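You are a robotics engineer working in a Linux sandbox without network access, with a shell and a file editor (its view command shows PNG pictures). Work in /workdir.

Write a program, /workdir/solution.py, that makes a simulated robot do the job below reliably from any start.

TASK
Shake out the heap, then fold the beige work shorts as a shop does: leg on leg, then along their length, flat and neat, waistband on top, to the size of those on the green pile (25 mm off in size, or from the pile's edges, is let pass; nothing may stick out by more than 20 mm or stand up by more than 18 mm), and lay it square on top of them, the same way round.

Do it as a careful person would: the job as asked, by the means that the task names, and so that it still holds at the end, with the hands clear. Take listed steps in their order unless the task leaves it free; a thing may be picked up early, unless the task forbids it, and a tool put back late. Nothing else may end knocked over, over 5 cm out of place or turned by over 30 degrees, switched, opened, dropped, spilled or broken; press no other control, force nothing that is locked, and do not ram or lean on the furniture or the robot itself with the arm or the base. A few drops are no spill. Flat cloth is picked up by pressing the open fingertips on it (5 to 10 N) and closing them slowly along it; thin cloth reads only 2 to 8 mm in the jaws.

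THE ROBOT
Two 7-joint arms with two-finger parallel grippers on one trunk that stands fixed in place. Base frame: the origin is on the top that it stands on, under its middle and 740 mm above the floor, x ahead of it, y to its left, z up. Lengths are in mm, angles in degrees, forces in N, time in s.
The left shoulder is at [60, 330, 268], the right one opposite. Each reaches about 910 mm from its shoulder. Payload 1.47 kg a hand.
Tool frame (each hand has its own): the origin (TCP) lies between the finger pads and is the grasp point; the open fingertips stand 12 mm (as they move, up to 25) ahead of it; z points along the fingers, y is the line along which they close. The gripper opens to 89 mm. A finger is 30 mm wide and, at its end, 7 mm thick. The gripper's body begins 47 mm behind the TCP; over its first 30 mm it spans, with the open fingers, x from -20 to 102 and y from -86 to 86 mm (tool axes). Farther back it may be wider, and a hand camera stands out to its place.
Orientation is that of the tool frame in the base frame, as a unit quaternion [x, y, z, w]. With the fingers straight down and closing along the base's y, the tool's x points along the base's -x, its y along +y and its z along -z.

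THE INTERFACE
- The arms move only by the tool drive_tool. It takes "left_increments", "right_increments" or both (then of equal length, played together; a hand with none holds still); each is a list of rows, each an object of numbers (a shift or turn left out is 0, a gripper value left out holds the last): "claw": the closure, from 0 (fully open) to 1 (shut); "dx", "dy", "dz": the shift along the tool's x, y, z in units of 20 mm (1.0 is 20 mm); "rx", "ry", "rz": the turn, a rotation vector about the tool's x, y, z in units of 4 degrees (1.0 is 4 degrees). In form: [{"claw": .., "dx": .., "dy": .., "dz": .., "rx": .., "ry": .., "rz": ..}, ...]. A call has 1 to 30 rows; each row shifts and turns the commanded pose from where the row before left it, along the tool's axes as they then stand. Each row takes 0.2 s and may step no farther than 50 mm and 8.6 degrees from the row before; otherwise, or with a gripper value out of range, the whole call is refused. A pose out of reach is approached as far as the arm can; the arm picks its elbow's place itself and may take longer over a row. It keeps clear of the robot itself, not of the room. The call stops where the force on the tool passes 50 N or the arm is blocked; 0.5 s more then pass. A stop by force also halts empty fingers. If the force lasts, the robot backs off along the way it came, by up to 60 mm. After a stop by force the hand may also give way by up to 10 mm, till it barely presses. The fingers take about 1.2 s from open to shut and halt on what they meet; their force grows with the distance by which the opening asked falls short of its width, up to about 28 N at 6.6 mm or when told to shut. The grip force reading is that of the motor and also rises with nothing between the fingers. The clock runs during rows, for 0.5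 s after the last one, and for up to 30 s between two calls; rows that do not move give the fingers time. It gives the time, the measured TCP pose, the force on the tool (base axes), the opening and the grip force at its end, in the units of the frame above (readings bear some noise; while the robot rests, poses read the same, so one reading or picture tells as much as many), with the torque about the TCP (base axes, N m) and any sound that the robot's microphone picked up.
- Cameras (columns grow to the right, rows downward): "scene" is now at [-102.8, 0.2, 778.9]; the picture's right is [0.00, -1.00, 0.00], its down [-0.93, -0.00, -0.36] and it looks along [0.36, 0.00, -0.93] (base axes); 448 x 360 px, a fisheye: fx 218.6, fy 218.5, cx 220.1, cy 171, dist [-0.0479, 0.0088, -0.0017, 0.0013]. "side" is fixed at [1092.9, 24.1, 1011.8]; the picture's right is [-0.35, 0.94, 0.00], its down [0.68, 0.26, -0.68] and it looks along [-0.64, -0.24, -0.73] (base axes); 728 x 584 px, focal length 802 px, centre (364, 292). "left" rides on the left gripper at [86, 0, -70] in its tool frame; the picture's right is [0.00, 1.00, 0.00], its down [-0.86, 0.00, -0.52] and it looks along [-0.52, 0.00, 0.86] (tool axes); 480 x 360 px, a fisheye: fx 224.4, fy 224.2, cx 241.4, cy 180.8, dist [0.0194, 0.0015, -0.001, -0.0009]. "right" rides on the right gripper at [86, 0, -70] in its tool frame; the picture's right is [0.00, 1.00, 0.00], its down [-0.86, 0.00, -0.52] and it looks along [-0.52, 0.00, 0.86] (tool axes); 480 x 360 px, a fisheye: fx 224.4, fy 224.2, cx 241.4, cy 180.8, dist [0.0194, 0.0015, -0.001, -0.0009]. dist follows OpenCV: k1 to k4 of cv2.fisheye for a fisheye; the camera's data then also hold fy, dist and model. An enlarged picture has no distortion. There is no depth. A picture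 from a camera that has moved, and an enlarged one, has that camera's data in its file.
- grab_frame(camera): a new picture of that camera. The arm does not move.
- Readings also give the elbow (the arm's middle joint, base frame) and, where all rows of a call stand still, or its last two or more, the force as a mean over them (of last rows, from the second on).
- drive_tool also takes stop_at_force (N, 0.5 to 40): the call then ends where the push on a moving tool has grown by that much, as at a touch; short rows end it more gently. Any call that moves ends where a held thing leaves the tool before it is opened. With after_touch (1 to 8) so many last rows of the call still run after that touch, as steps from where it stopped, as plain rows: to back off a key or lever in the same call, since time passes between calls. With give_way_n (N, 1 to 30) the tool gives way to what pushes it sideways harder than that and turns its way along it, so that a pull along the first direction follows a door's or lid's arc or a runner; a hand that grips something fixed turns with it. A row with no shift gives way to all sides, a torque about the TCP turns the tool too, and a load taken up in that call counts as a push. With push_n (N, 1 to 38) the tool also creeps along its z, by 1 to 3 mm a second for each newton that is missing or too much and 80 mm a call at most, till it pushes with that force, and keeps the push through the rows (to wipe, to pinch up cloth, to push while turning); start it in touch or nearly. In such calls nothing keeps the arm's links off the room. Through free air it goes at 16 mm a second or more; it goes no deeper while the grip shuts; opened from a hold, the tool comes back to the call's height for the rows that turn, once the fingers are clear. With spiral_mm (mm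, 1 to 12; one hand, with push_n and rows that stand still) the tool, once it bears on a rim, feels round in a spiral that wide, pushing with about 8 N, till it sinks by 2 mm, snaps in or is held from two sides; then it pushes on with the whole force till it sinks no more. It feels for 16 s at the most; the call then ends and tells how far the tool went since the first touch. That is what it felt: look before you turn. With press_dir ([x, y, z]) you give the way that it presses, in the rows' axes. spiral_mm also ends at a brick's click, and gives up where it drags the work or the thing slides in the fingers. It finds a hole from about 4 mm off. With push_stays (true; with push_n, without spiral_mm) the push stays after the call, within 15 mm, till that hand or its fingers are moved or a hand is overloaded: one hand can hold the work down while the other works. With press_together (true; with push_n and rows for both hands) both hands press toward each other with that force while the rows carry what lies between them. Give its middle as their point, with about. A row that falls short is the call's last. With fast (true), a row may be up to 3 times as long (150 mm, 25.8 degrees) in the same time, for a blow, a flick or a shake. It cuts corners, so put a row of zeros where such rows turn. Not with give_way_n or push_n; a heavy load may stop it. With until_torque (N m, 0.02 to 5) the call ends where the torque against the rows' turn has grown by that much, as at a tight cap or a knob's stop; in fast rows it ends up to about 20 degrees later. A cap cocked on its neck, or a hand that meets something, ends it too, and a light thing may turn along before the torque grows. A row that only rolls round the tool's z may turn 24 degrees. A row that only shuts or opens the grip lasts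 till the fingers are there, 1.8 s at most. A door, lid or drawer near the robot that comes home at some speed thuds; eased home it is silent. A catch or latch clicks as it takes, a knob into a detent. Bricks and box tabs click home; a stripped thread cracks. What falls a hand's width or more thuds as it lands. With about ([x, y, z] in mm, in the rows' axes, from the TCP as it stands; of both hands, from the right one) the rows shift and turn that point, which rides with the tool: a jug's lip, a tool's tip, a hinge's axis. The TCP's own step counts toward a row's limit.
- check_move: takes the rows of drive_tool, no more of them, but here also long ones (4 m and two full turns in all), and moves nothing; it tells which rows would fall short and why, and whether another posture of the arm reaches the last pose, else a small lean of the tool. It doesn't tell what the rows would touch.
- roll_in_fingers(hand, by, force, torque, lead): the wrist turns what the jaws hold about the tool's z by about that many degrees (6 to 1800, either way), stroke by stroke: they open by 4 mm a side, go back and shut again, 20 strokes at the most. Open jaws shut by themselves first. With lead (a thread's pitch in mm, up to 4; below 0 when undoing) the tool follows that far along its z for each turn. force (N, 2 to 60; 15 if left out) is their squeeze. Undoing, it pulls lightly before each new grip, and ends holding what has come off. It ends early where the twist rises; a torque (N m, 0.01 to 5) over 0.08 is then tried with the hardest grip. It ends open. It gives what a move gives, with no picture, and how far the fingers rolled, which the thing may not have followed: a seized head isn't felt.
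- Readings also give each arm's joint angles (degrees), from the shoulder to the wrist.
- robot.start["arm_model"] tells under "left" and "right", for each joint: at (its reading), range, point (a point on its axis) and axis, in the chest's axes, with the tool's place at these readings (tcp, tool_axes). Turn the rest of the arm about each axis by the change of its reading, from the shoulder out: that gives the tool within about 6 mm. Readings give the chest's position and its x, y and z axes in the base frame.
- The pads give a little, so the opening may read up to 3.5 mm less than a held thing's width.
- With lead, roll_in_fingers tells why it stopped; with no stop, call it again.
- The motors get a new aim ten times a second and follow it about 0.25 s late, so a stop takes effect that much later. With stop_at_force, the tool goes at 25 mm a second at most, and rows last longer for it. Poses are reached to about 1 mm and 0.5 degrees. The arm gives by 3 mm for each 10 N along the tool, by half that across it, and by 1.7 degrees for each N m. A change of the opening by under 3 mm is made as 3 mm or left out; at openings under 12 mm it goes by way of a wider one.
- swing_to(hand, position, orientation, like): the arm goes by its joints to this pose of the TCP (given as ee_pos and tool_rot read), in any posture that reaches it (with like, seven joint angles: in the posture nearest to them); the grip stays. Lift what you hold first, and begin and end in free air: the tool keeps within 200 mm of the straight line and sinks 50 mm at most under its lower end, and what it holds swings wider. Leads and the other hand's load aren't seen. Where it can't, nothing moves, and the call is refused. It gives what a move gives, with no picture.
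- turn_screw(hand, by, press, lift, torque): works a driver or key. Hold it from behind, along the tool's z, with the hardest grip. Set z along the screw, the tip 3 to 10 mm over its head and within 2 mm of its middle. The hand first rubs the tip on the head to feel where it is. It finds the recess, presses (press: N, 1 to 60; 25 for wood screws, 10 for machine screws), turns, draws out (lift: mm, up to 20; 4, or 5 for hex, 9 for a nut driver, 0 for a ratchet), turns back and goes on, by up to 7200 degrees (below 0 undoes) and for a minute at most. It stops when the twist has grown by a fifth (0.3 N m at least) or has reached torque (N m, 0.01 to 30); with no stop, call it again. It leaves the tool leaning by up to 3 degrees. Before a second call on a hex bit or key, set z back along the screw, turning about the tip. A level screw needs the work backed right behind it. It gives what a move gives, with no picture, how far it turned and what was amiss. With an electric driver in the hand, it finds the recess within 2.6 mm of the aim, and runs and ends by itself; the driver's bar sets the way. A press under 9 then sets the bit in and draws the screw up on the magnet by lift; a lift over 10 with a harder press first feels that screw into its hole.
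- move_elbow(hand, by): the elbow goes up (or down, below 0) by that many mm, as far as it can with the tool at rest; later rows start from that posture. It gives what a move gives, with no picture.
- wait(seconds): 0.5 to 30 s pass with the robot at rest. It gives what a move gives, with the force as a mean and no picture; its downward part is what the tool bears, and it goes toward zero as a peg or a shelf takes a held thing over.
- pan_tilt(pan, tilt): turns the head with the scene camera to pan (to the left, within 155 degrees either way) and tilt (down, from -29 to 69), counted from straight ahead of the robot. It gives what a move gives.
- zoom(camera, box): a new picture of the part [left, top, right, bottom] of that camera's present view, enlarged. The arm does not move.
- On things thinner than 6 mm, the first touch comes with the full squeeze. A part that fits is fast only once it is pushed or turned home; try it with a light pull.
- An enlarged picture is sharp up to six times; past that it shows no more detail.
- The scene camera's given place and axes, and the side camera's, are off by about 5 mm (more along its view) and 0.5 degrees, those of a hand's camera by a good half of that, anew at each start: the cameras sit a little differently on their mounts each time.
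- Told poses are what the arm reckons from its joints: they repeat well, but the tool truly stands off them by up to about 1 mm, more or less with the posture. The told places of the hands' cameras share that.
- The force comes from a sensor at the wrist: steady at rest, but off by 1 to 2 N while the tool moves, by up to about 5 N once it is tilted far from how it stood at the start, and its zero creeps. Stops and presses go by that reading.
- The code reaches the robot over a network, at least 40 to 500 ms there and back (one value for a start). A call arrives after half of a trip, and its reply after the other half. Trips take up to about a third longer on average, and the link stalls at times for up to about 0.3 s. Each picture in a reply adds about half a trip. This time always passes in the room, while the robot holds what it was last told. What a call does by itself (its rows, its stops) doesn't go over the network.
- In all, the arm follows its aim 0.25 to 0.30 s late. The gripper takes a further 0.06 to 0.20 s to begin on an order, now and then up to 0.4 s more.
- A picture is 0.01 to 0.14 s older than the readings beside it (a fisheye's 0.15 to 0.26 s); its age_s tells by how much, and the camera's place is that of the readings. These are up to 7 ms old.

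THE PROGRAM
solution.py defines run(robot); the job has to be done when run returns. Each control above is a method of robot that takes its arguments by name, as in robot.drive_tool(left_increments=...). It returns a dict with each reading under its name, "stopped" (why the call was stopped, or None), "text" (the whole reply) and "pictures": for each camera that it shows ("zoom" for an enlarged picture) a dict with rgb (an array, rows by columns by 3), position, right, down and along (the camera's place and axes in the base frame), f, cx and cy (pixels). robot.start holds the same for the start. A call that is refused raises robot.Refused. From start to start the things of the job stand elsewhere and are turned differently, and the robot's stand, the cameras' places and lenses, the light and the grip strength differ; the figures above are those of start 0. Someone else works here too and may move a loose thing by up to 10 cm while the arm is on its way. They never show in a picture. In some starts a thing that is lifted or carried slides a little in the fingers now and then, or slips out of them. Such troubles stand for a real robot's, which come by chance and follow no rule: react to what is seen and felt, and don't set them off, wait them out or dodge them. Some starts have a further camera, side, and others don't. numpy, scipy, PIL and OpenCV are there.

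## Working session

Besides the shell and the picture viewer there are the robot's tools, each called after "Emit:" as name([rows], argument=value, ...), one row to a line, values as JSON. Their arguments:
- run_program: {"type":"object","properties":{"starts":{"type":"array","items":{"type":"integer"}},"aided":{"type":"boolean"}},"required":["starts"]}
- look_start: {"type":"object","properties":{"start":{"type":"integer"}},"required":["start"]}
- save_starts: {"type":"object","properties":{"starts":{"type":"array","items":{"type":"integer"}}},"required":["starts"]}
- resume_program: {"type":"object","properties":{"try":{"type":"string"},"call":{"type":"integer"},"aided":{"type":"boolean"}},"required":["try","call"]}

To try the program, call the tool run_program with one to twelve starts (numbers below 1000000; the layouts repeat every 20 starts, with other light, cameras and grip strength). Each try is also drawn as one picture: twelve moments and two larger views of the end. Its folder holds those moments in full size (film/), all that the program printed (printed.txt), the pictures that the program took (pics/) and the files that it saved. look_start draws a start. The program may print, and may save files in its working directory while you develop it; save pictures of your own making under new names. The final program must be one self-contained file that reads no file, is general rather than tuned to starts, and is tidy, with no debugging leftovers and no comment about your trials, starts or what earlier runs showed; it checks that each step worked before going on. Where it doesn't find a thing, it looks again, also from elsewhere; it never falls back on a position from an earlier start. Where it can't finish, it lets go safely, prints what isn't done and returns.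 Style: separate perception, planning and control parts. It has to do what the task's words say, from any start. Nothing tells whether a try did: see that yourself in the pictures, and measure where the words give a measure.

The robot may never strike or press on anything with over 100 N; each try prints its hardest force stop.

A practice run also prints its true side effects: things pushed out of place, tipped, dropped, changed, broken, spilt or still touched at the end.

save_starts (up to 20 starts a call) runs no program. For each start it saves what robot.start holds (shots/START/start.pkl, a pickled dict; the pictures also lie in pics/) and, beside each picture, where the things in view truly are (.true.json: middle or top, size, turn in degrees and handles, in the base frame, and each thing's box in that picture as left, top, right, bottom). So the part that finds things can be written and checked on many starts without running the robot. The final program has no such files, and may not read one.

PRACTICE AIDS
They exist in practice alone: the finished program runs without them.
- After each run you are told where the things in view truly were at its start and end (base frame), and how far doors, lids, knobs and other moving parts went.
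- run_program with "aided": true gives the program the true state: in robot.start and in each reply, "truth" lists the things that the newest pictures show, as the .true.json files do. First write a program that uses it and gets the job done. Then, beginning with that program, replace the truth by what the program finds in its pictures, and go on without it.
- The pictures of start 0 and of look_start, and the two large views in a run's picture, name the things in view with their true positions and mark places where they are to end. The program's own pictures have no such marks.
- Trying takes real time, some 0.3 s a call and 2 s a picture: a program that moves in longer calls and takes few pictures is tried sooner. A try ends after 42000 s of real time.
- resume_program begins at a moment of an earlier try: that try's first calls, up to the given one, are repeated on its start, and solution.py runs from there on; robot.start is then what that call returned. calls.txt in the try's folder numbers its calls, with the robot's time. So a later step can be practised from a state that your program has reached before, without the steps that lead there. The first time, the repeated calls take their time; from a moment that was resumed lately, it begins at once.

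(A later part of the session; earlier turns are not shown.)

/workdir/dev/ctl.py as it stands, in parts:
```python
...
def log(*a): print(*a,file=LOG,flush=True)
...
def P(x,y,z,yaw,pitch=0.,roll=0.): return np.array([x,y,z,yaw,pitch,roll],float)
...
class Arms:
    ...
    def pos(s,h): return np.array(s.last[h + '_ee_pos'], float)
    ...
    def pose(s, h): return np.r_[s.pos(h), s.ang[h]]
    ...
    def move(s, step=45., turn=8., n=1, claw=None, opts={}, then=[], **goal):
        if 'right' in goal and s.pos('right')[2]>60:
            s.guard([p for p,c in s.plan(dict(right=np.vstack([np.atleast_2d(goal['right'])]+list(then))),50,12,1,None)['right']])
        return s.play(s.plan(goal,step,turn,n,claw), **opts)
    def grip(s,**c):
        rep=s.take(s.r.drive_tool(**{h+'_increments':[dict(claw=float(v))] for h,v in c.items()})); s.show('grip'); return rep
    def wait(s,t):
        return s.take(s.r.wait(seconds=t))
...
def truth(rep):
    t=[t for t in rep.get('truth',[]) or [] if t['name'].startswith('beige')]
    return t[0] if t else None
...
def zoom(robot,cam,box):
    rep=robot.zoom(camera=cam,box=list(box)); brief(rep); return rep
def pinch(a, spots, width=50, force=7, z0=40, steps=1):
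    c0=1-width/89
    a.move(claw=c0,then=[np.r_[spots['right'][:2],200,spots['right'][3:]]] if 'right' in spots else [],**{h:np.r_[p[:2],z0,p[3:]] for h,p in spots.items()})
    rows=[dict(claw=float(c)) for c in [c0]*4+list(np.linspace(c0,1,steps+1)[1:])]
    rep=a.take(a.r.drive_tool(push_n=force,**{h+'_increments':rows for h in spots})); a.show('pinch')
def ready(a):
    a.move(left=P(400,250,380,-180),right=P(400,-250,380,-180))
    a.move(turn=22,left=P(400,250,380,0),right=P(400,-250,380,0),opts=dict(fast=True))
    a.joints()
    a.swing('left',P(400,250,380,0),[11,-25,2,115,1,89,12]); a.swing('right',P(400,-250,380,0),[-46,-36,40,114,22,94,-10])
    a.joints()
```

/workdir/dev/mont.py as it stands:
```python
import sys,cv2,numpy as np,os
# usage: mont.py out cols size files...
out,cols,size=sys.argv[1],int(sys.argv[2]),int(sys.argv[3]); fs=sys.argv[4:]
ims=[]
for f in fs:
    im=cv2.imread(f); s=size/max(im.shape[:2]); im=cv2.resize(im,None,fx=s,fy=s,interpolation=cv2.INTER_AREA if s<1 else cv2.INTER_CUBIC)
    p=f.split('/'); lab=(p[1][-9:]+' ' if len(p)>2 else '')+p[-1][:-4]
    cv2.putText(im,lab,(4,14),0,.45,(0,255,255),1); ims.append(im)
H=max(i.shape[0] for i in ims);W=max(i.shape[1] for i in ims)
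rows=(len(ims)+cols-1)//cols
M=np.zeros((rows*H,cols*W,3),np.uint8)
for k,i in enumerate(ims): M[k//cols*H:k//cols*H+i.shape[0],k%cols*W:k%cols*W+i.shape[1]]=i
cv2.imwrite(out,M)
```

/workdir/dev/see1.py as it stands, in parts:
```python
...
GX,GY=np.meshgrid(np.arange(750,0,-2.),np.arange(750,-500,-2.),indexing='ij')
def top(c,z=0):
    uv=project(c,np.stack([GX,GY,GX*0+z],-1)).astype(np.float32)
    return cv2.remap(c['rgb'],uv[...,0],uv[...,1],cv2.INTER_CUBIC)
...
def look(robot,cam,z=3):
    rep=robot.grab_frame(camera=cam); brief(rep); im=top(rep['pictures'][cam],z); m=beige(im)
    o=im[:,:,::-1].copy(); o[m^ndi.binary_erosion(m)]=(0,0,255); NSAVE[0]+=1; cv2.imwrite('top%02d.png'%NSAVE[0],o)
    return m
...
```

View /workdir/tmp/m.png

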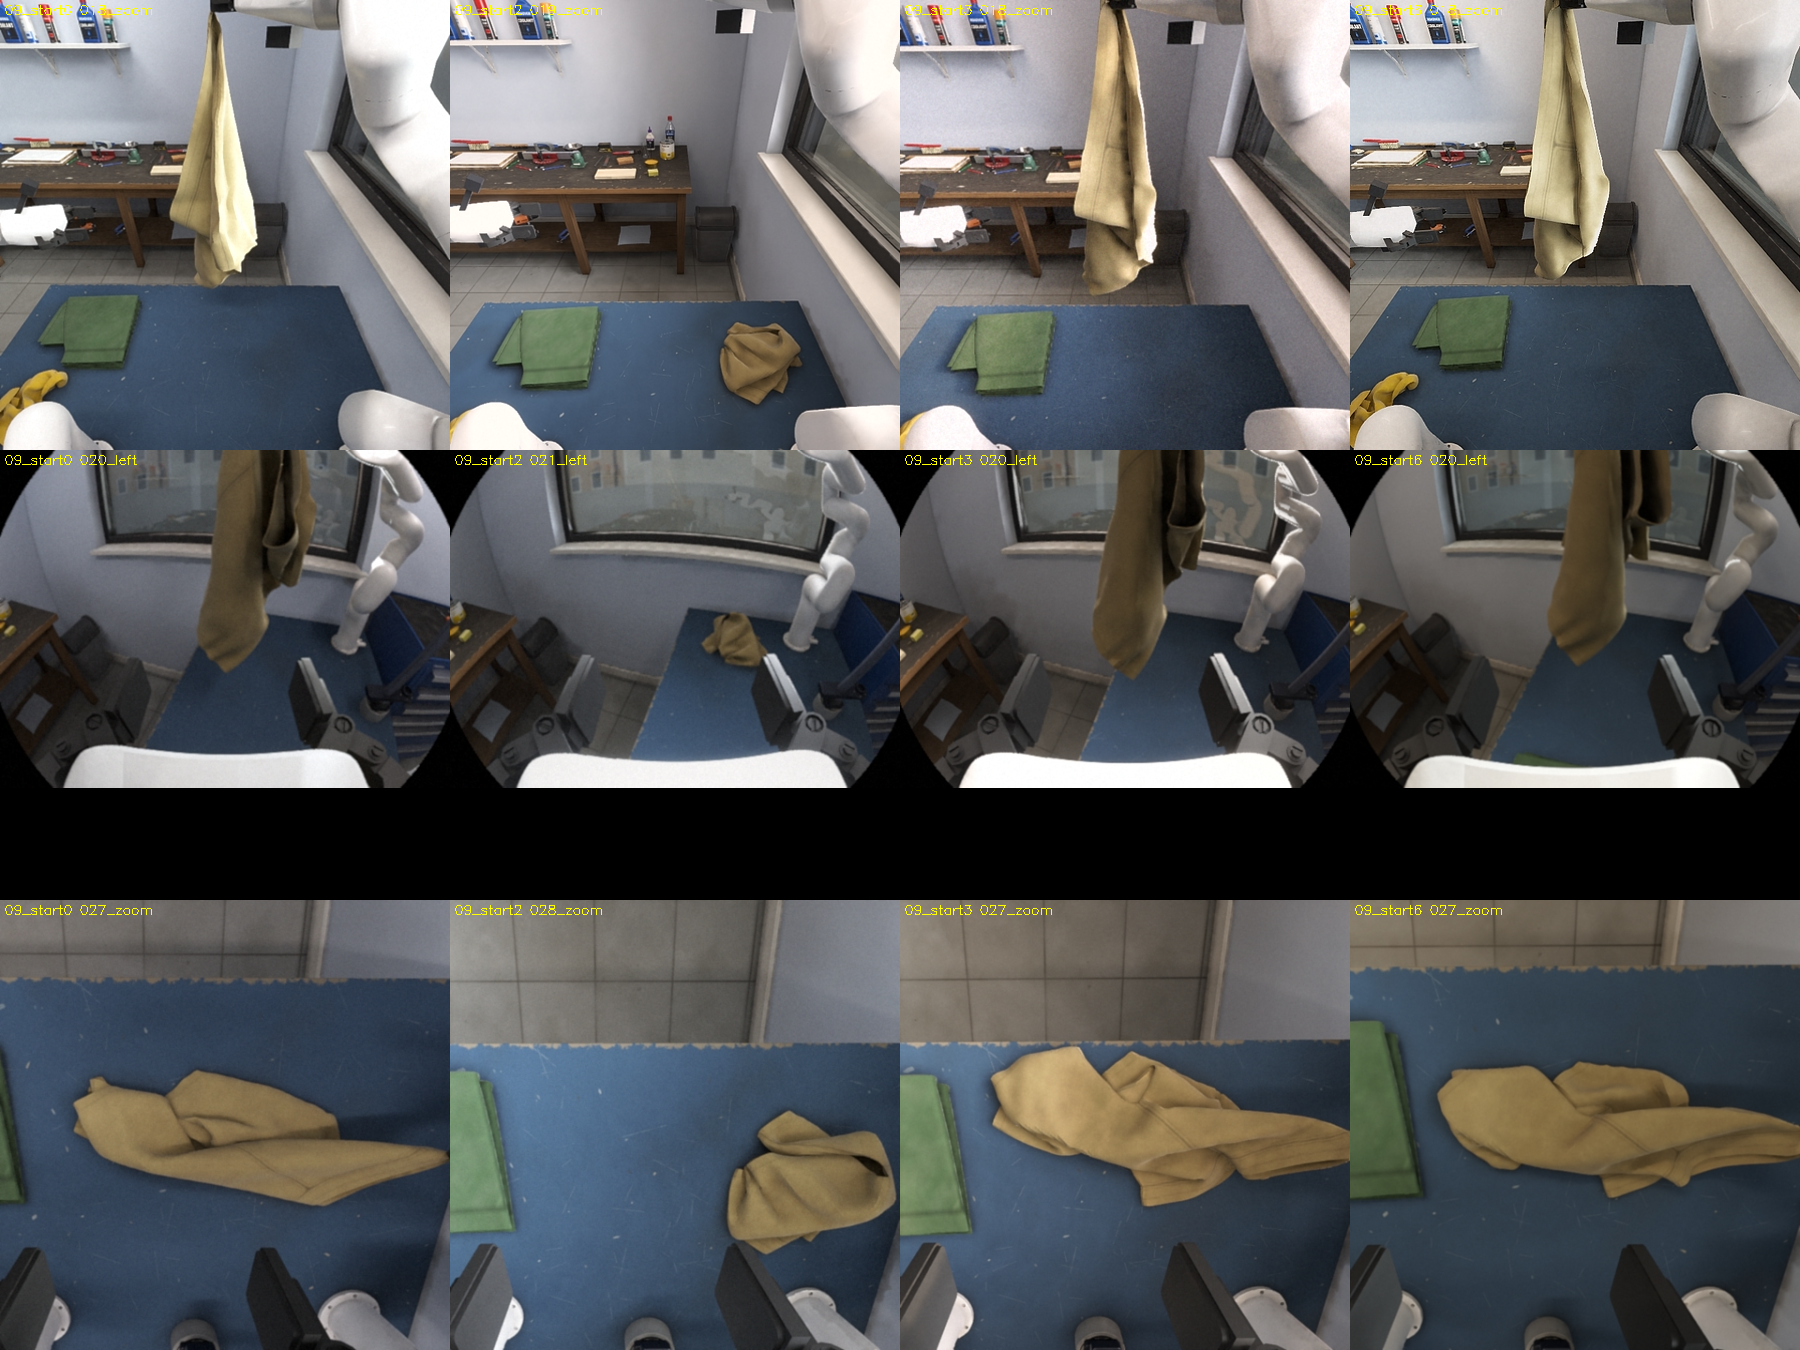

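```bash
cd /workdir; python3 dev/mont.py tmp/m.png 5 380 $(for s in 1 5 7; do ls runs/009_start$s/pics/*zoom.png | sed -n '1p;3p;4p;6p;7p'; done); for s in 1 5 7; do grep -E 'pinch|own' runs/009_start$s/log.txt | uniq | cut -c1-150; echo; done; grep -E "pinch|grip|SHORT|STOP" runs/009_start2/log.txt | cut -c1-250
```

```text
   own [[394, -266, 1], [384, -155, 1], [267, -138, 4], [248, -281, 3]] neck [317.0, -180.0, 1.0] open 0.19 top 111.0
   own [[486, 102, 384], [428, 98, 734], [468, 21, 488], [526, -6, 394]] neck [375.0, -52.0, 476.0] open 0.11 top 889.0
   own [[475, -24, 2], [475, -276, 73], [439, -174, 17], [446, -175, 1]] neck [330.0, -198.0, 2.0] open 0.22 top 244.0
   own [[475, -24, 2], [475, -276, 73], [439, -174, 17], [446, -175, 1]] neck [330.0, -198.0, 2.0] open 0.22 top 245.0
t=50.1 r=462 L [480, -45, 27, -98, 0, 0] F[-0.8, -0.3, 7.5] w3.1 g26 R [420, -329, 249, 50, 10, 0] F[-0.3, 0.8, -0.7] w3.6 g26 gap 102 pinch
   own [[445, -29, 857], [464, -126, 368], [507, -42, 224], [401, 75, 437]] neck [463.0, 27.0, 327.0] open 0.12 top 878.0
   own [[412, 229, 258], [399, -123, 31], [475, -153, 6], [437, 164, 6]] neck [449.0, -6.0, 1.0] open 0.25 top 279.0
   own [[412, 228, 258], [399, -123, 31], [475, -153, 6], [437, 164, 6]] neck [449.0, -6.0, 1.0] open 0.25 top 279.0
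t=79.2 r=801 L [422, 229, 299, -50, 10, 0] F[-0.2, -0.3, 0.0] w2.4 g25 R [469, -122, 33, 109, 0, 0] F[-0.6, -1.1, 4.8] w4.8 g12 gap 30 pinch
   own [[408, 314, 476], [448, -303, 338], [461, -111, 138], [455, 29, 162]] neck [416.0, -102.0, 193.0] open 0.16 top 520.0

   own [[523, -277, 1], [560, -172, 1], [460, -109, 4], [385, -231, 3]] neck [489.0, -167.0, 1.0] open 0.19 top 111.0
   own [[450, 102, 378], [533, 28, 752], [455, 12, 492], [513, -6, 386]] neck [363.0, -21.0, 473.0] open 0.1 top 888.0
   own [[412, -12, 2], [480, -272, 90], [403, -165, 18], [475, -155, 1]] neck [335.0, -191.0, 2.0] open 0.22 top 251.0
   own [[412, -12, 2], [479, -272, 90], [403, -165, 17], [475, -155, 1]] neck [335.0, -191.0, 2.0] open 0.22 top 251.0
t=45.9 r=438 L [433, -24, 28, -71, 0, 0] F[0.5, -0.9, 6.1] w4.3 g6 R [422, -328, 249, 50, 10, 0] F[0.3, 0.0, -1.0] w4.1 g10 gap 115 pinch
   own [[440, -23, 851], [406, -14, 226], [538, -37, 195], [348, 24, 416]] neck [447.0, 21.0, 308.0] open 0.12 top 870.0
   own [[404, 247, 275], [442, -10, 1], [520, -190, 11], [489, 97, 1]] neck [471.0, -27.0, 1.0] open 0.33 top 288.0
   own [[404, 247, 276], [442, -10, 1], [520, -190, 11], [489, 97, 1]] neck [471.0, -27.0, 1.0] open 0.33 top 289.0
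   own [[404, 246, 276], [442, -10, 1], [520, -190, 11], [489, 97, 1]] neck [471.0, -27.0, 1.0] open 0.33 top 289.0
t=71.9 r=756 L [419, 231, 301, -50, 10, 0] F[0.5, 0.1, -0.2] w1.9 g28 R [427, -178, 28, 95, 0, 0] F[-1.5, 0.6, 8.4] w5.5 g4 gap 170 pinch
   own [[409, 372, 495], [425, -157, 154], [471, -295, 439], [462, -20, 246]] neck [429.0, -159.0, 328.0] open 0.15 top 516.0

   own [[499, -255, 1], [451, -154, 1], [335, -181, 4], [369, -320, 3]] neck [397.0, -201.0, 1.0] open 0.19 top 111.0
   own [[471, 120, 395], [499, 85, 724], [428, 28, 495], [528, 24, 406]] neck [454.0, -70.0, 486.0] open 0.12 top 894.0
   own [[435, 10, 2], [394, -246, 76], [371, -151, 12], [525, -133, 2]] neck [364.0, -198.0, 1.0] open 0.25 top 243.0
   own [[435, 10, 2], [395, -247, 75], [372, -151, 12], [525, -133, 2]] neck [364.0, -198.0, 1.0] open 0.25 top 243.0
   own [[435, 10, 2], [394, -247, 75], [371, -151, 12], [525, -133, 2]] neck [364.0, -198.0, 1.0] open 0.25 top 243.0
t=39.4 r=348 L [454, -5, 28, -80, 1, 0] F[1.5, -0.5, 6.7] w3.6 g28 R [420, -330, 250, 50, 10, 0] F[0.0, 0.2, -0.8] w3.6 g28 gap 117 pinch
   own [[445, -38, 857], [516, -22, 410], [561, -39, 277], [452, 78, 485]] neck [438.0, -12.0, 374.0] open 0.1 top 898.0
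   own [[409, 236, 263], [454, 13, 4], [539, -49, 1], [481, 221, 11]] neck [433.0, 44.0, 2.0] open 0.26 top 294.0
   own [[409, 235, 264], [454, 13, 4], [539, -49, 1], [481, 221, 11]] neck [433.0, 44.0, 2.0] open 0.26 top 294.0
t=63.3 r=696 L [420, 230, 300, -50, 10, 0] F[-0.5, -0.1, -0.7] w3.6 g28 R [480, -151, 29, 109, 0, 0] F[0.5, 0.6, 6.9] w6.8 g22 gap 213 pinch
   own [[413, 355, 482], [419, -253, 286], [469, -216, 375], [475, 31, 193]] neck [411.0, -133.0, 264.0] open 0.16 top 520.0

STOPPED stopped in row 1 (right hand): the arm was blocked (forearm on something outside); the commanded pose is now the measure
t=20.6 r=15 L [400, 250, 381, 0, 0, 0] F[0.0, 0.0, 0.1] w88.8 g0 R [248, -317, 137, 34, 0, 0] F[0.2, 0.0, 0.0] w0.0 g22 gap -6 pinch
t=49.1 r=85 L [252, -157, 33, -93, 0, 0] F[-0.7, 0.8, 6.9] w3.6 g28 R [420, -330, 150, 50, 10, 0] F[0.0, 0.1, -0.2] w0.0 g23 gap 48 pinch
```

View /workdir/tmp/m.png

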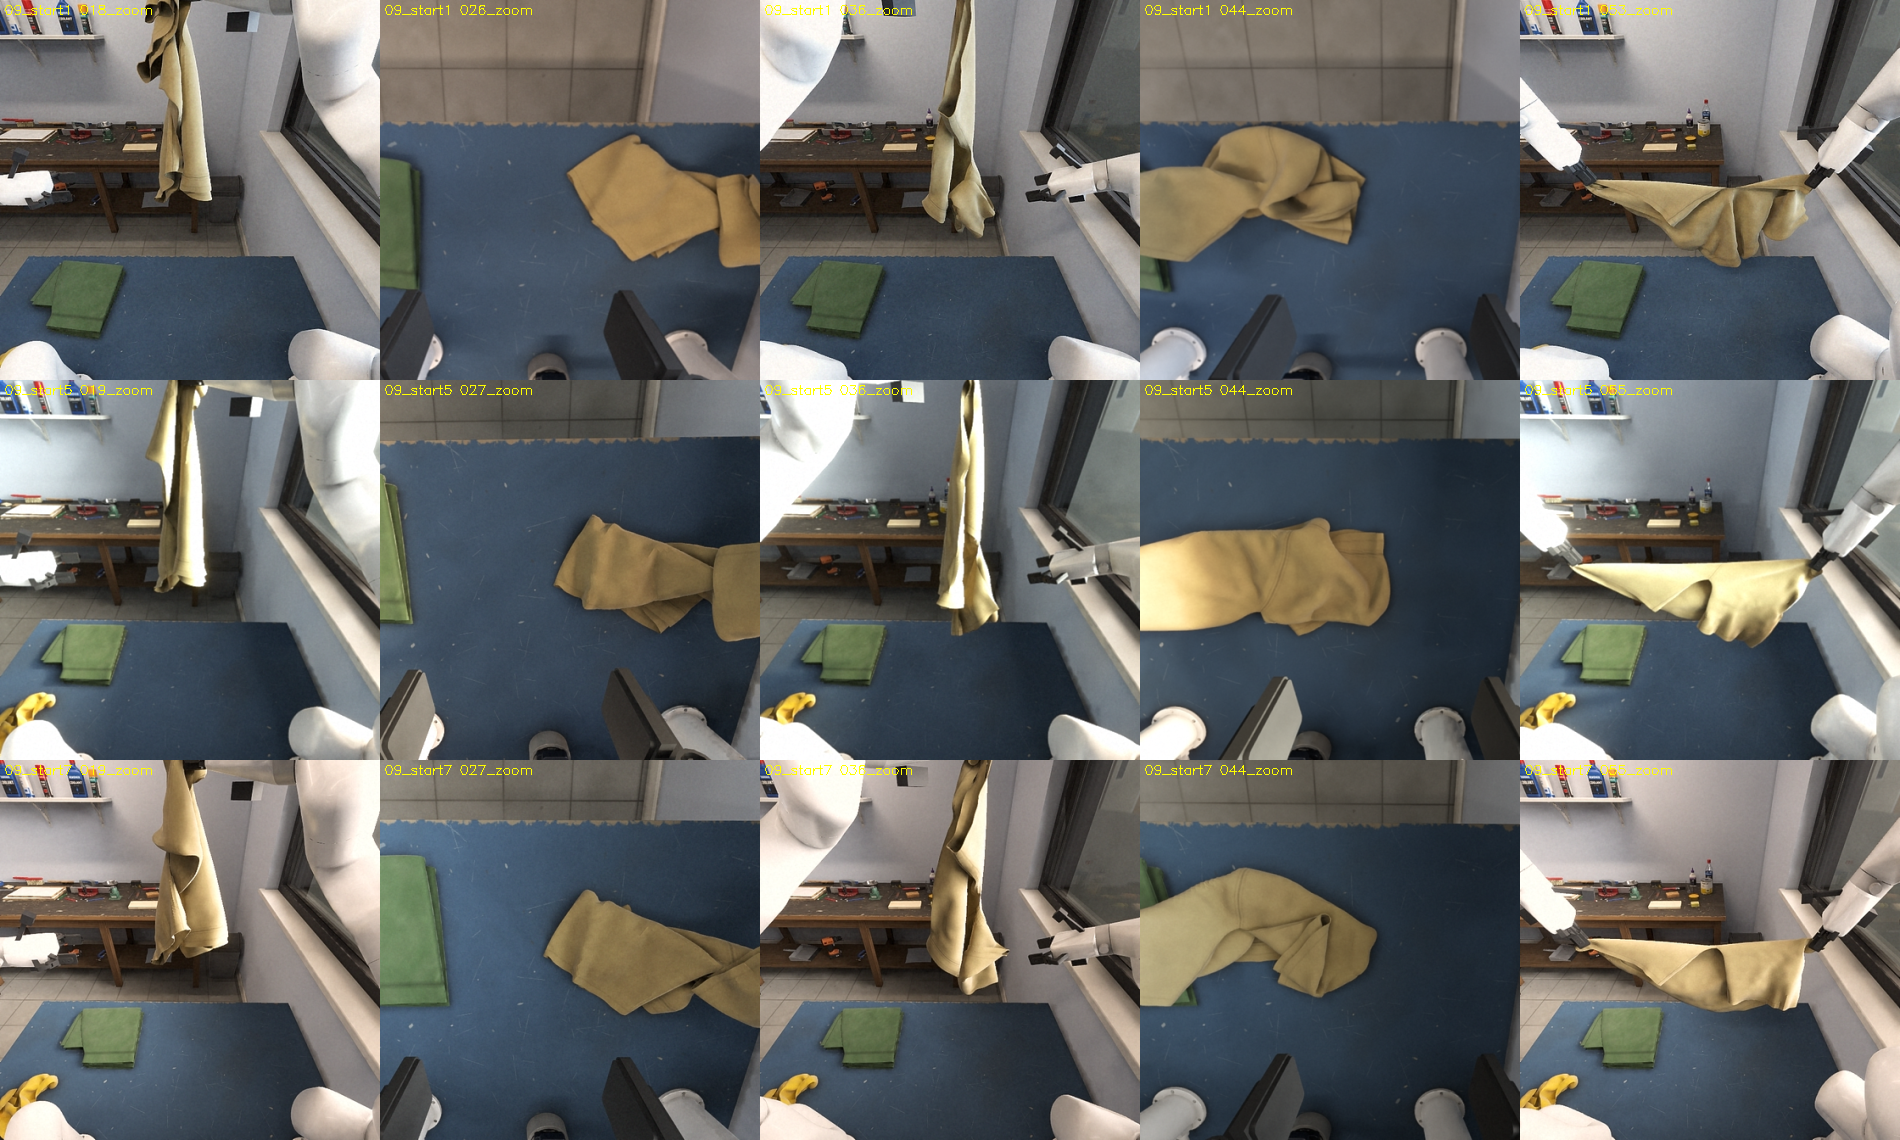

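```bash
cd /workdir; python3 - <<'EOF'
import cv2,numpy as np
fs=[('runs/009_start3/pics/027_zoom.png',(80,130,480,360)),('runs/009_start5/pics/044_zoom.png',(0,130,400,360)),('runs/003_start0/pics/008_zoom.png',(80,230,480,460)),('runs/004_start0/pics/009_zoom.png',(50,20,450,250)),('runs/008_start4/pics/025_side.png',(300,200,700,430)),('runs/009_start3/pics/018_zoom.png',(30,0,430,230))]
o=[]
for f,(a,b,c,d) in fs:
    o.append(cv2.resize(cv2.imread(f)[b:d,a:c],None,fx=2.2,fy=2.2,interpolation=cv2.INTER_CUBIC))
cv2.imwrite('tmp/m.png',np.vstack([np.hstack(o[i:i+2]) for i in (0,2,4)]))
EOF
```

```text
(no output)
```

View /workdir/tmp/m.png

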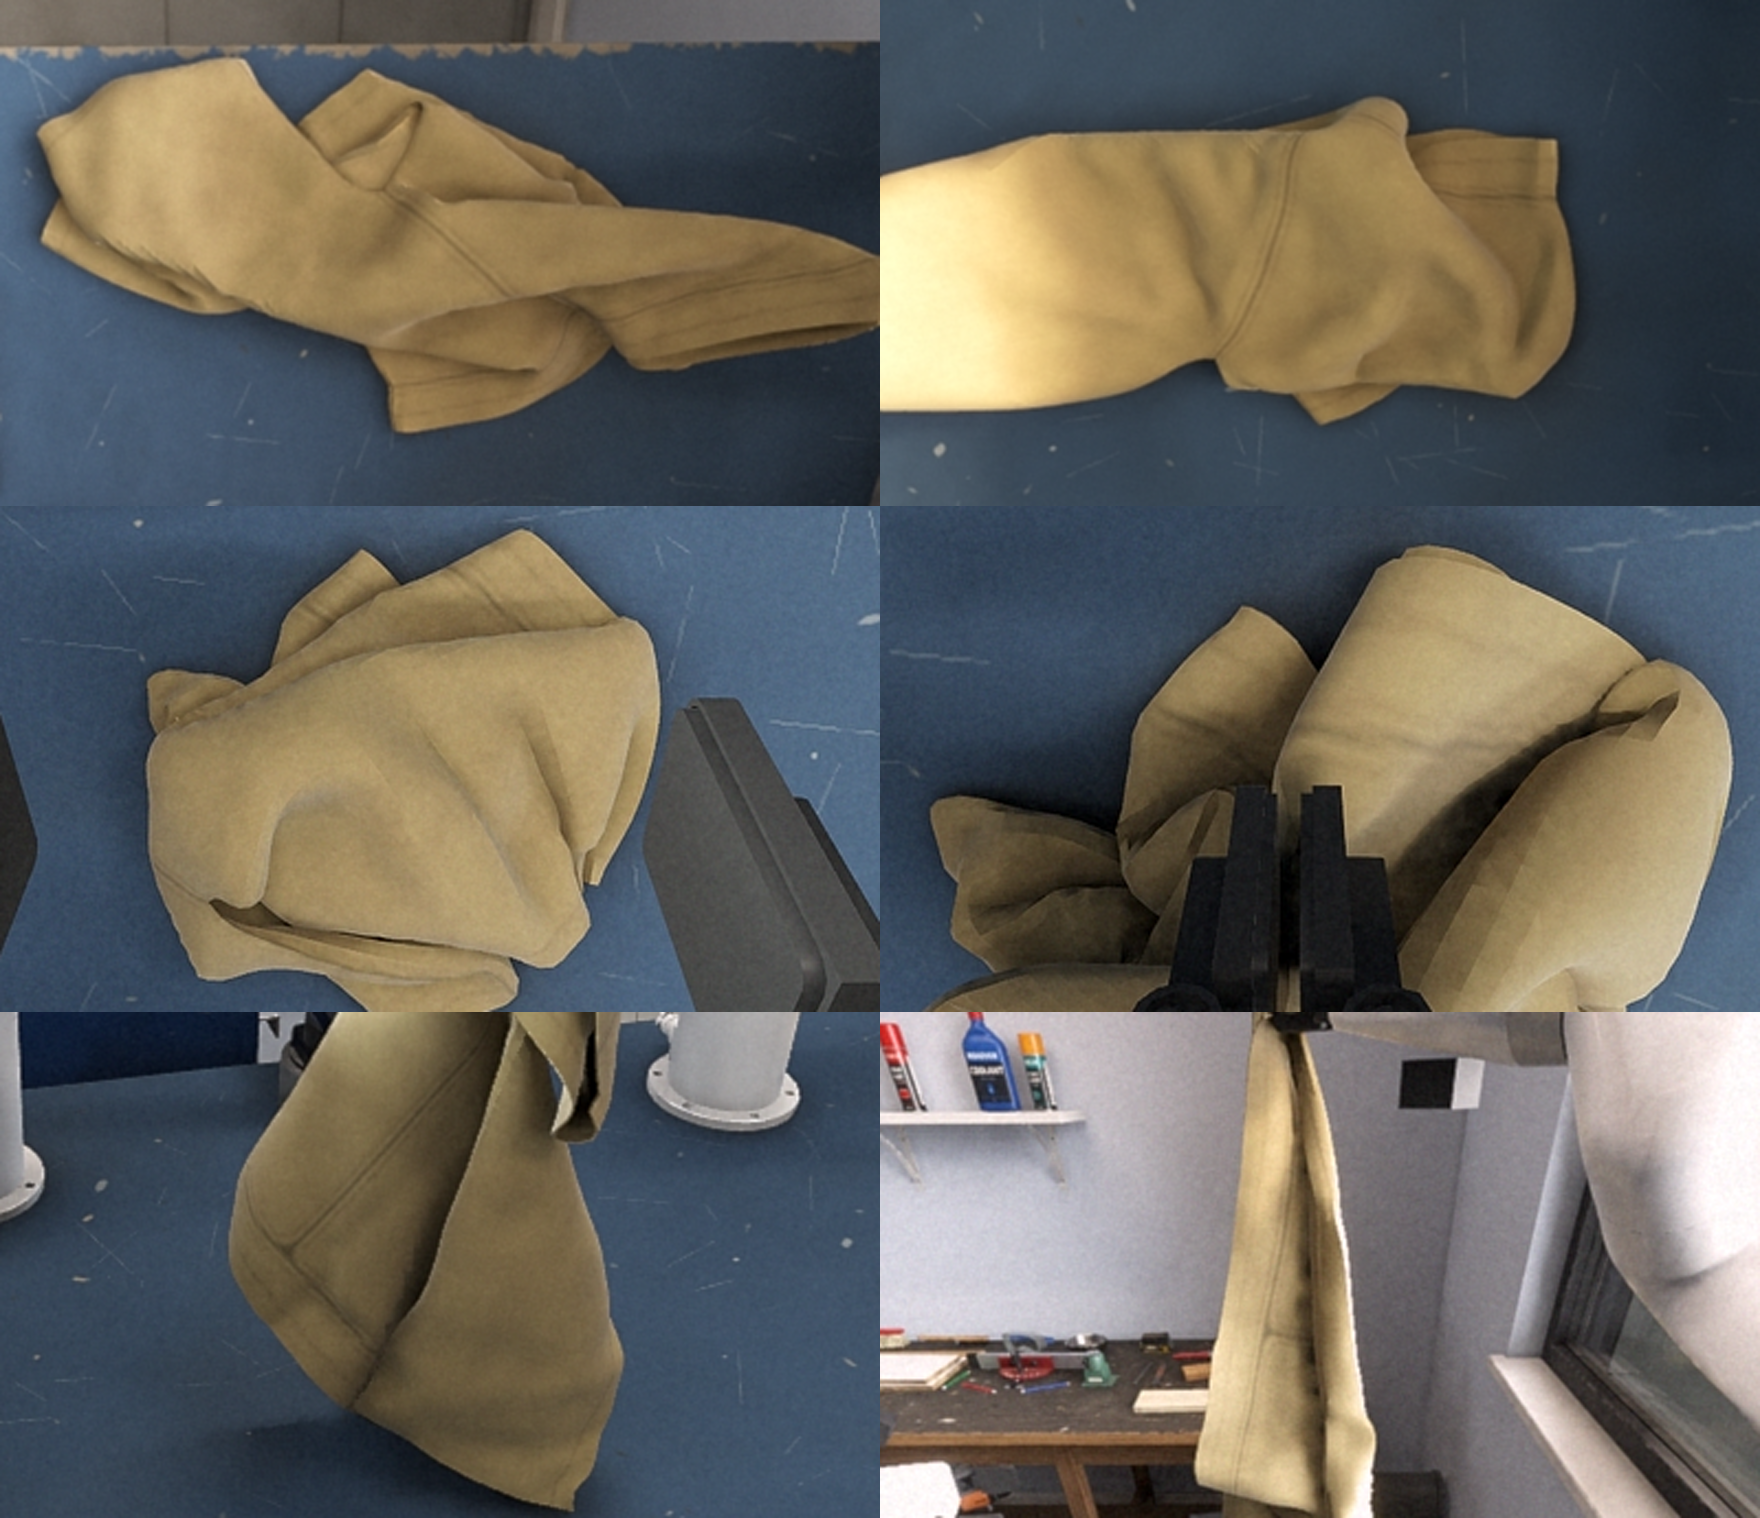

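```bash
cd /workdir; cat >> dev/see1.py <<'EOF'
def shots(robot,cam=None):
    rep=zoom(robot,'scene',[90,30,350,290]); robot.grab_frame(camera='side')
    if cam: robot.grab_frame(camera=cam)
    return rep
def far_edge(robot,cam):
    im=top(robot.grab_frame(camera=cam)['pictures'][cam]).astype(float)+4
    b=(np.log(im[...,2]/im[...,0])>.2)[:,(GY[0]<200)&(GY[0]>0)].mean(1)>.6
    return GX[np.argmax(b),0]
def lift_by_b(a,robot):
    own=np.array(truth(robot.start)['own_corners'])
    d=own[2]-own[3]; dl=np.degrees(np.arctan2(d[1],d[0]))-74.6; t=own[3,:2]+15*np.array([np.sin(np.radians(dl)),-np.cos(np.radians(dl))])
    a.move(right=P(*t,150,22+dl))
    pinch(a,dict(right=P(*t,0,22+dl)),width=36,z0=38)
    p=a.pose('right'); p[2]=200; a.move(right=p)
    a.move(right=[P(430,-60,860,50,90)],left=[P(450,250,500,-75,85)])
    a.wait(1); return shots(robot,'left')
EOF
cat dev/ctl.py dev/see1.py > solution.py; cat >> solution.py <<'EOF'
def both(a,c,w,pts,**kw):
    a.move(left=[P(x,c+w/2,z,-70,10,-r) for x,z,r in pts],right=[P(x,c-w/2,z,70,10,r) for x,z,r in pts],**kw)
def run(robot):
    T=truth(robot.start); V={409:0,380:1,464:2,472:0,449:1,471:2,439:3,431:3}[T['centre'][0]]
    a = Arms(robot); robot.pan_tilt(pan=0,tilt=40)
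    ready(a)
    a.move(right=P(370,-200,420,0,15)); E=far_edge(robot,'right'); log('E',E,'V',V)
    lift_by_b(a,robot); a.wait(1)
    A=np.array(truth(robot.grab_frame(camera='left'))['own_corners'][2]); d=np.array([430,-45])-A[:2]
    az=np.clip(np.degrees(np.arctan2(d[1],d[0])),-100,-30); u=np.array([np.cos(np.radians(az)),np.sin(np.radians(az)),0]); log(A,az)
    G=A+[0,0,20]+u*8
    a.move(left=P(*(G-70*u),az,90)); robot.grab_frame(camera='left')
    a.move(left=P(*G,az,90),step=25); robot.grab_frame(camera='left')
    a.grip(left=1)
    a.move(left=[P(450,110,560,-70,10)],right=[P(450,-210,560,70,10)])
    a.move(step=10,opts=dict(stop_at_force=3),left=P(450,200,560,-70,10))
    w=a.pos('left')[1]-a.pos('right')[1]-4; c=-70; log('w',w)
    both(a,c,w,[(450,560,0)]); shots(robot)
    both(a,c,w,[(520,500,0),(430,570,0),(520,500,0),(430,570,0),(450,560,0)],step=120,opts=dict(fast=True))
    a.wait(1); shots(robot)
    if V==0:
        both(a,c,w,[(560,490,0),(520,400,0),(220,50,0)],step=35)
    elif V==1:
        both(a,c,w,[(E+60,400,0),(E+50,80,0),(220,50,0)],step=35)
    elif V==2:
        both(a,c,w,[(300,560,0)]); a.wait(1)
        both(a,c,w,[(430,560,0),(570,520,0),(570,520,0),(480,400,0),(400,280,0),(330,160,0),(290,90,0),(250,60,0),(220,50,0)],step=148,opts=dict(fast=True))
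    else:
        both(a,c,w,[(260,520,0),(260,420,0),(E-30,50,0)],step=35)
    shots(robot)
    a.grip(left=.5,right=.5)
    l,r=a.pose('left'),a.pose('right'); l[2]=r[2]=150
    a.move(left=[l,P(400,330,400,0,0)],right=[r,P(370,-80,500,0,15)])
    look(robot,'right'); zoom(robot,'right',[100,0,380,280])
EOF
```

```text
(no output)
```

Emit:
run_program(starts=[0,3,6,8,10,14,16,13], aided=true)

```text
start 0: the program ran to its end; ended at 59 s after 41 calls; force stops 0; side effects: none; picture: runs/010_start0/film.png
truly, at the start (base frame, mm): beige work shorts middle [409.0, -185.0, 30.0], its own corners (two of the hem, then the upper outer ends) [[458.0, -198.0, 1.0], [464.0, -87.0, 1.0], [350.0, -54.0, 4.0], [312.0, -192.0, 3.0]], the middle of its top edge [394.0, -102.0, 1.0], 19% lying open
truly, at the end (base frame, mm): beige work shorts middle [496.0, -63.0, 16.0], its own corners (two of the hem, then the upper outer ends) [[561.0, -297.0, 1.0], [542.0, 140.0, 2.0], [406.0, 67.0, 70.0], [382.0, -224.0, 18.0]], the middle of its top edge [386.0, -46.0, 2.0], 44% lying open; folded green shorts middle [455.0, 492.0, 24.0], turned 93.0 degrees; folded green shorts middle [463.0, 492.0, 8.0], turned 90.0 degrees

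start 3: the program ran to its end; ended at 70 s after 40 calls; force stops 0; side effects: none; picture: runs/010_start3/film.png
truly, at the start (base frame, mm): beige work shorts middle [380.0, -256.0, 30.0], its own corners (two of the hem, then the upper outer ends) [[428.0, -271.0, 1.0], [439.0, -160.0, 1.0], [328.0, -122.0, 4.0], [282.0, -258.0, 3.0]], the middle of its top edge [369.0, -172.0, 1.0], 19% lying open
truly, at the end (base frame, mm): beige work shorts middle [464.0, -50.0, -17.0], its own corners (two of the hem, then the upper outer ends) [[603.0, -307.0, -147.0], [611.0, 227.0, -115.0], [229.0, 123.0, 15.0], [265.0, -241.0, 9.0]], the middle of its top edge [261.0, -59.0, 2.0], 70% lying open; folded green shorts middle [391.0, 418.0, 8.0], turned 92.0 degrees; folded green shorts middle [383.0, 418.0, 24.0], turned 95.0 degrees

start 6: the program ran to its end; ended at 63 s after 43 calls; force stops 0; side effects: none; picture: runs/010_start6/film.png
truly, at the start (base frame, mm): beige work shorts middle [464.0, -184.0, 30.0], its own corners (two of the hem, then the upper outer ends) [[506.0, -211.0, 1.0], [546.0, -107.0, 1.0], [448.0, -41.0, 4.0], [369.0, -161.0, 3.0]], the middle of its top edge [475.0, -100.0, 1.0], 19% lying open
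truly, at the end (base frame, mm): beige work shorts middle [453.0, -16.0, 27.0], its own corners (two of the hem, then the upper outer ends) [[442.0, -120.0, 2.0], [440.0, 96.0, 1.0], [331.0, -51.0, 2.0], [357.0, 40.0, 1.0]], the middle of its top edge [409.0, -130.0, 14.0], 22% lying open; folded green shorts middle [455.0, 409.0, 24.0], turned 95.0 degrees; folded green shorts middle [462.0, 408.0, 8.0], turned 93.0 degrees

start 8: the program ran to its end; ended at 74 s after 41 calls; force stops 0; side effects: none; picture: runs/010_start8/film.png
truly, at the start (base frame, mm): beige work shorts middle [472.0, -211.0, 30.0], its own corners (two of the hem, then the upper outer ends) [[521.0, -218.0, 1.0], [515.0, -107.0, 1.0], [398.0, -87.0, 4.0], [376.0, -229.0, 3.0]], the middle of its top edge [447.0, -130.0, 1.0], 19% lying open
truly, at the end (base frame, mm): beige work shorts middle [457.0, 0.0, 21.0], its own corners (two of the hem, then the upper outer ends) [[523.0, 36.0, 1.0], [420.0, 217.0, 2.0], [322.0, 55.0, 24.0], [442.0, -268.0, 2.0]], the middle of its top edge [351.0, -98.0, 2.0], 33% lying open; folded green shorts middle [501.0, 414.0, 24.0], turned 93.0 degrees; folded green shorts middle [508.0, 414.0, 8.0], turned 91.0 degrees

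start 10: the program ran to its end; ended at 69 s after 40 calls; force stops 0; side effects: none; picture: runs/010_start10/film.png
truly, at the start (base frame, mm): beige work shorts middle [449.0, -259.0, 30.0], its own corners (two of the hem, then the upper outer ends) [[498.0, -248.0, 1.0], [453.0, -146.0, 1.0], [337.0, -169.0, 4.0], [366.0, -310.0, 3.0]], the middle of its top edge [398.0, -192.0, 1.0], 19% lying open
truly, at the end (base frame, mm): beige work shorts middle [415.0, -220.0, 29.0], its own corners (two of the hem, then the upper outer ends) [[471.0, -264.0, 1.0], [447.0, -137.0, 1.0], [302.0, -172.0, 5.0], [337.0, -158.0, 23.0]], the middle of its top edge [320.0, -260.0, 11.0], 19% lying open; folded green shorts middle [472.0, 475.0, 24.0], turned 93.0 degrees; folded green shorts middle [480.0, 476.0, 8.0], turned 90.0 degrees

start 14: the program ran to its end; ended at 66 s after 42 calls; force stops 0; side effects: none; picture: runs/010_start14/film.png
truly, at the start (base frame, mm): beige work shorts middle [471.0, -200.0, 30.0], its own corners (two of the hem, then the upper outer ends) [[519.0, -214.0, 1.0], [528.0, -103.0, 1.0], [415.0, -67.0, 4.0], [374.0, -205.0, 3.0]], the middle of its top edge [458.0, -117.0, 1.0], 19% lying open
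truly, at the end (base frame, mm): beige work shorts middle [307.0, -7.0, 25.0], its own corners (two of the hem, then the upper outer ends) [[321.0, -200.0, 1.0], [289.0, 146.0, 1.0], [243.0, 36.0, 85.0], [283.0, -209.0, 24.0]], the middle of its top edge [221.0, -40.0, 3.0], 25% lying open

start 16: the program ran to its end; ended at 61 s after 40 calls; force stops 0; side effects: none; picture: runs/010_start16/film.png
truly, at the start (base frame, mm): beige work shorts middle [439.0, -186.0, 30.0], its own corners (two of the hem, then the upper outer ends) [[488.0, -193.0, 1.0], [482.0, -82.0, 1.0], [366.0, -62.0, 4.0], [343.0, -204.0, 3.0]], the middle of its top edge [415.0, -105.0, 1.0], 19% lying open
truly, at the end (base frame, mm): beige work shorts middle [458.0, -54.0, 9.0], its own corners (two of the hem, then the upper outer ends) [[283.0, -255.0, 1.0], [283.0, 151.0, 2.0], [669.0, 124.0, 2.0], [677.0, -198.0, 27.0]], the middle of its top edge [678.0, -12.0, 5.0], 76% lying open; folded green shorts middle [460.0, 449.0, 24.0], turned 89.0 degrees; folded green shorts middle [469.0, 449.0, 8.0], turned 86.0 degrees

start 13: the program ran to its end; ended at 74 s after 40 calls; force stops 1, the hardest at 106 N; side effects: none; picture: runs/010_start13/film.png
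truly, at the start (base frame, mm): beige work shorts middle [431.0, -259.0, 30.0], its own corners (two of the hem, then the upper outer ends) [[479.0, -247.0, 1.0], [430.0, -146.0, 1.0], [315.0, -173.0, 4.0], [349.0, -313.0, 3.0]], the middle of its top edge [377.0, -194.0, 1.0], 19% lying open
truly, at the end (base frame, mm): beige work shorts middle [449.0, -92.0, 31.0], its own corners (two of the hem, then the upper outer ends) [[356.0, -120.0, 2.0], [498.0, 14.0, 2.0], [388.0, 48.0, 7.0], [493.0, -54.0, 67.0]], the middle of its top edge [336.0, -105.0, 27.0], 21% lying open; folded green shorts middle [488.0, 439.0, 24.0], turned 96.0 degrees; folded green shorts middle [495.0, 437.0, 8.0], turned 93.0 degrees
```

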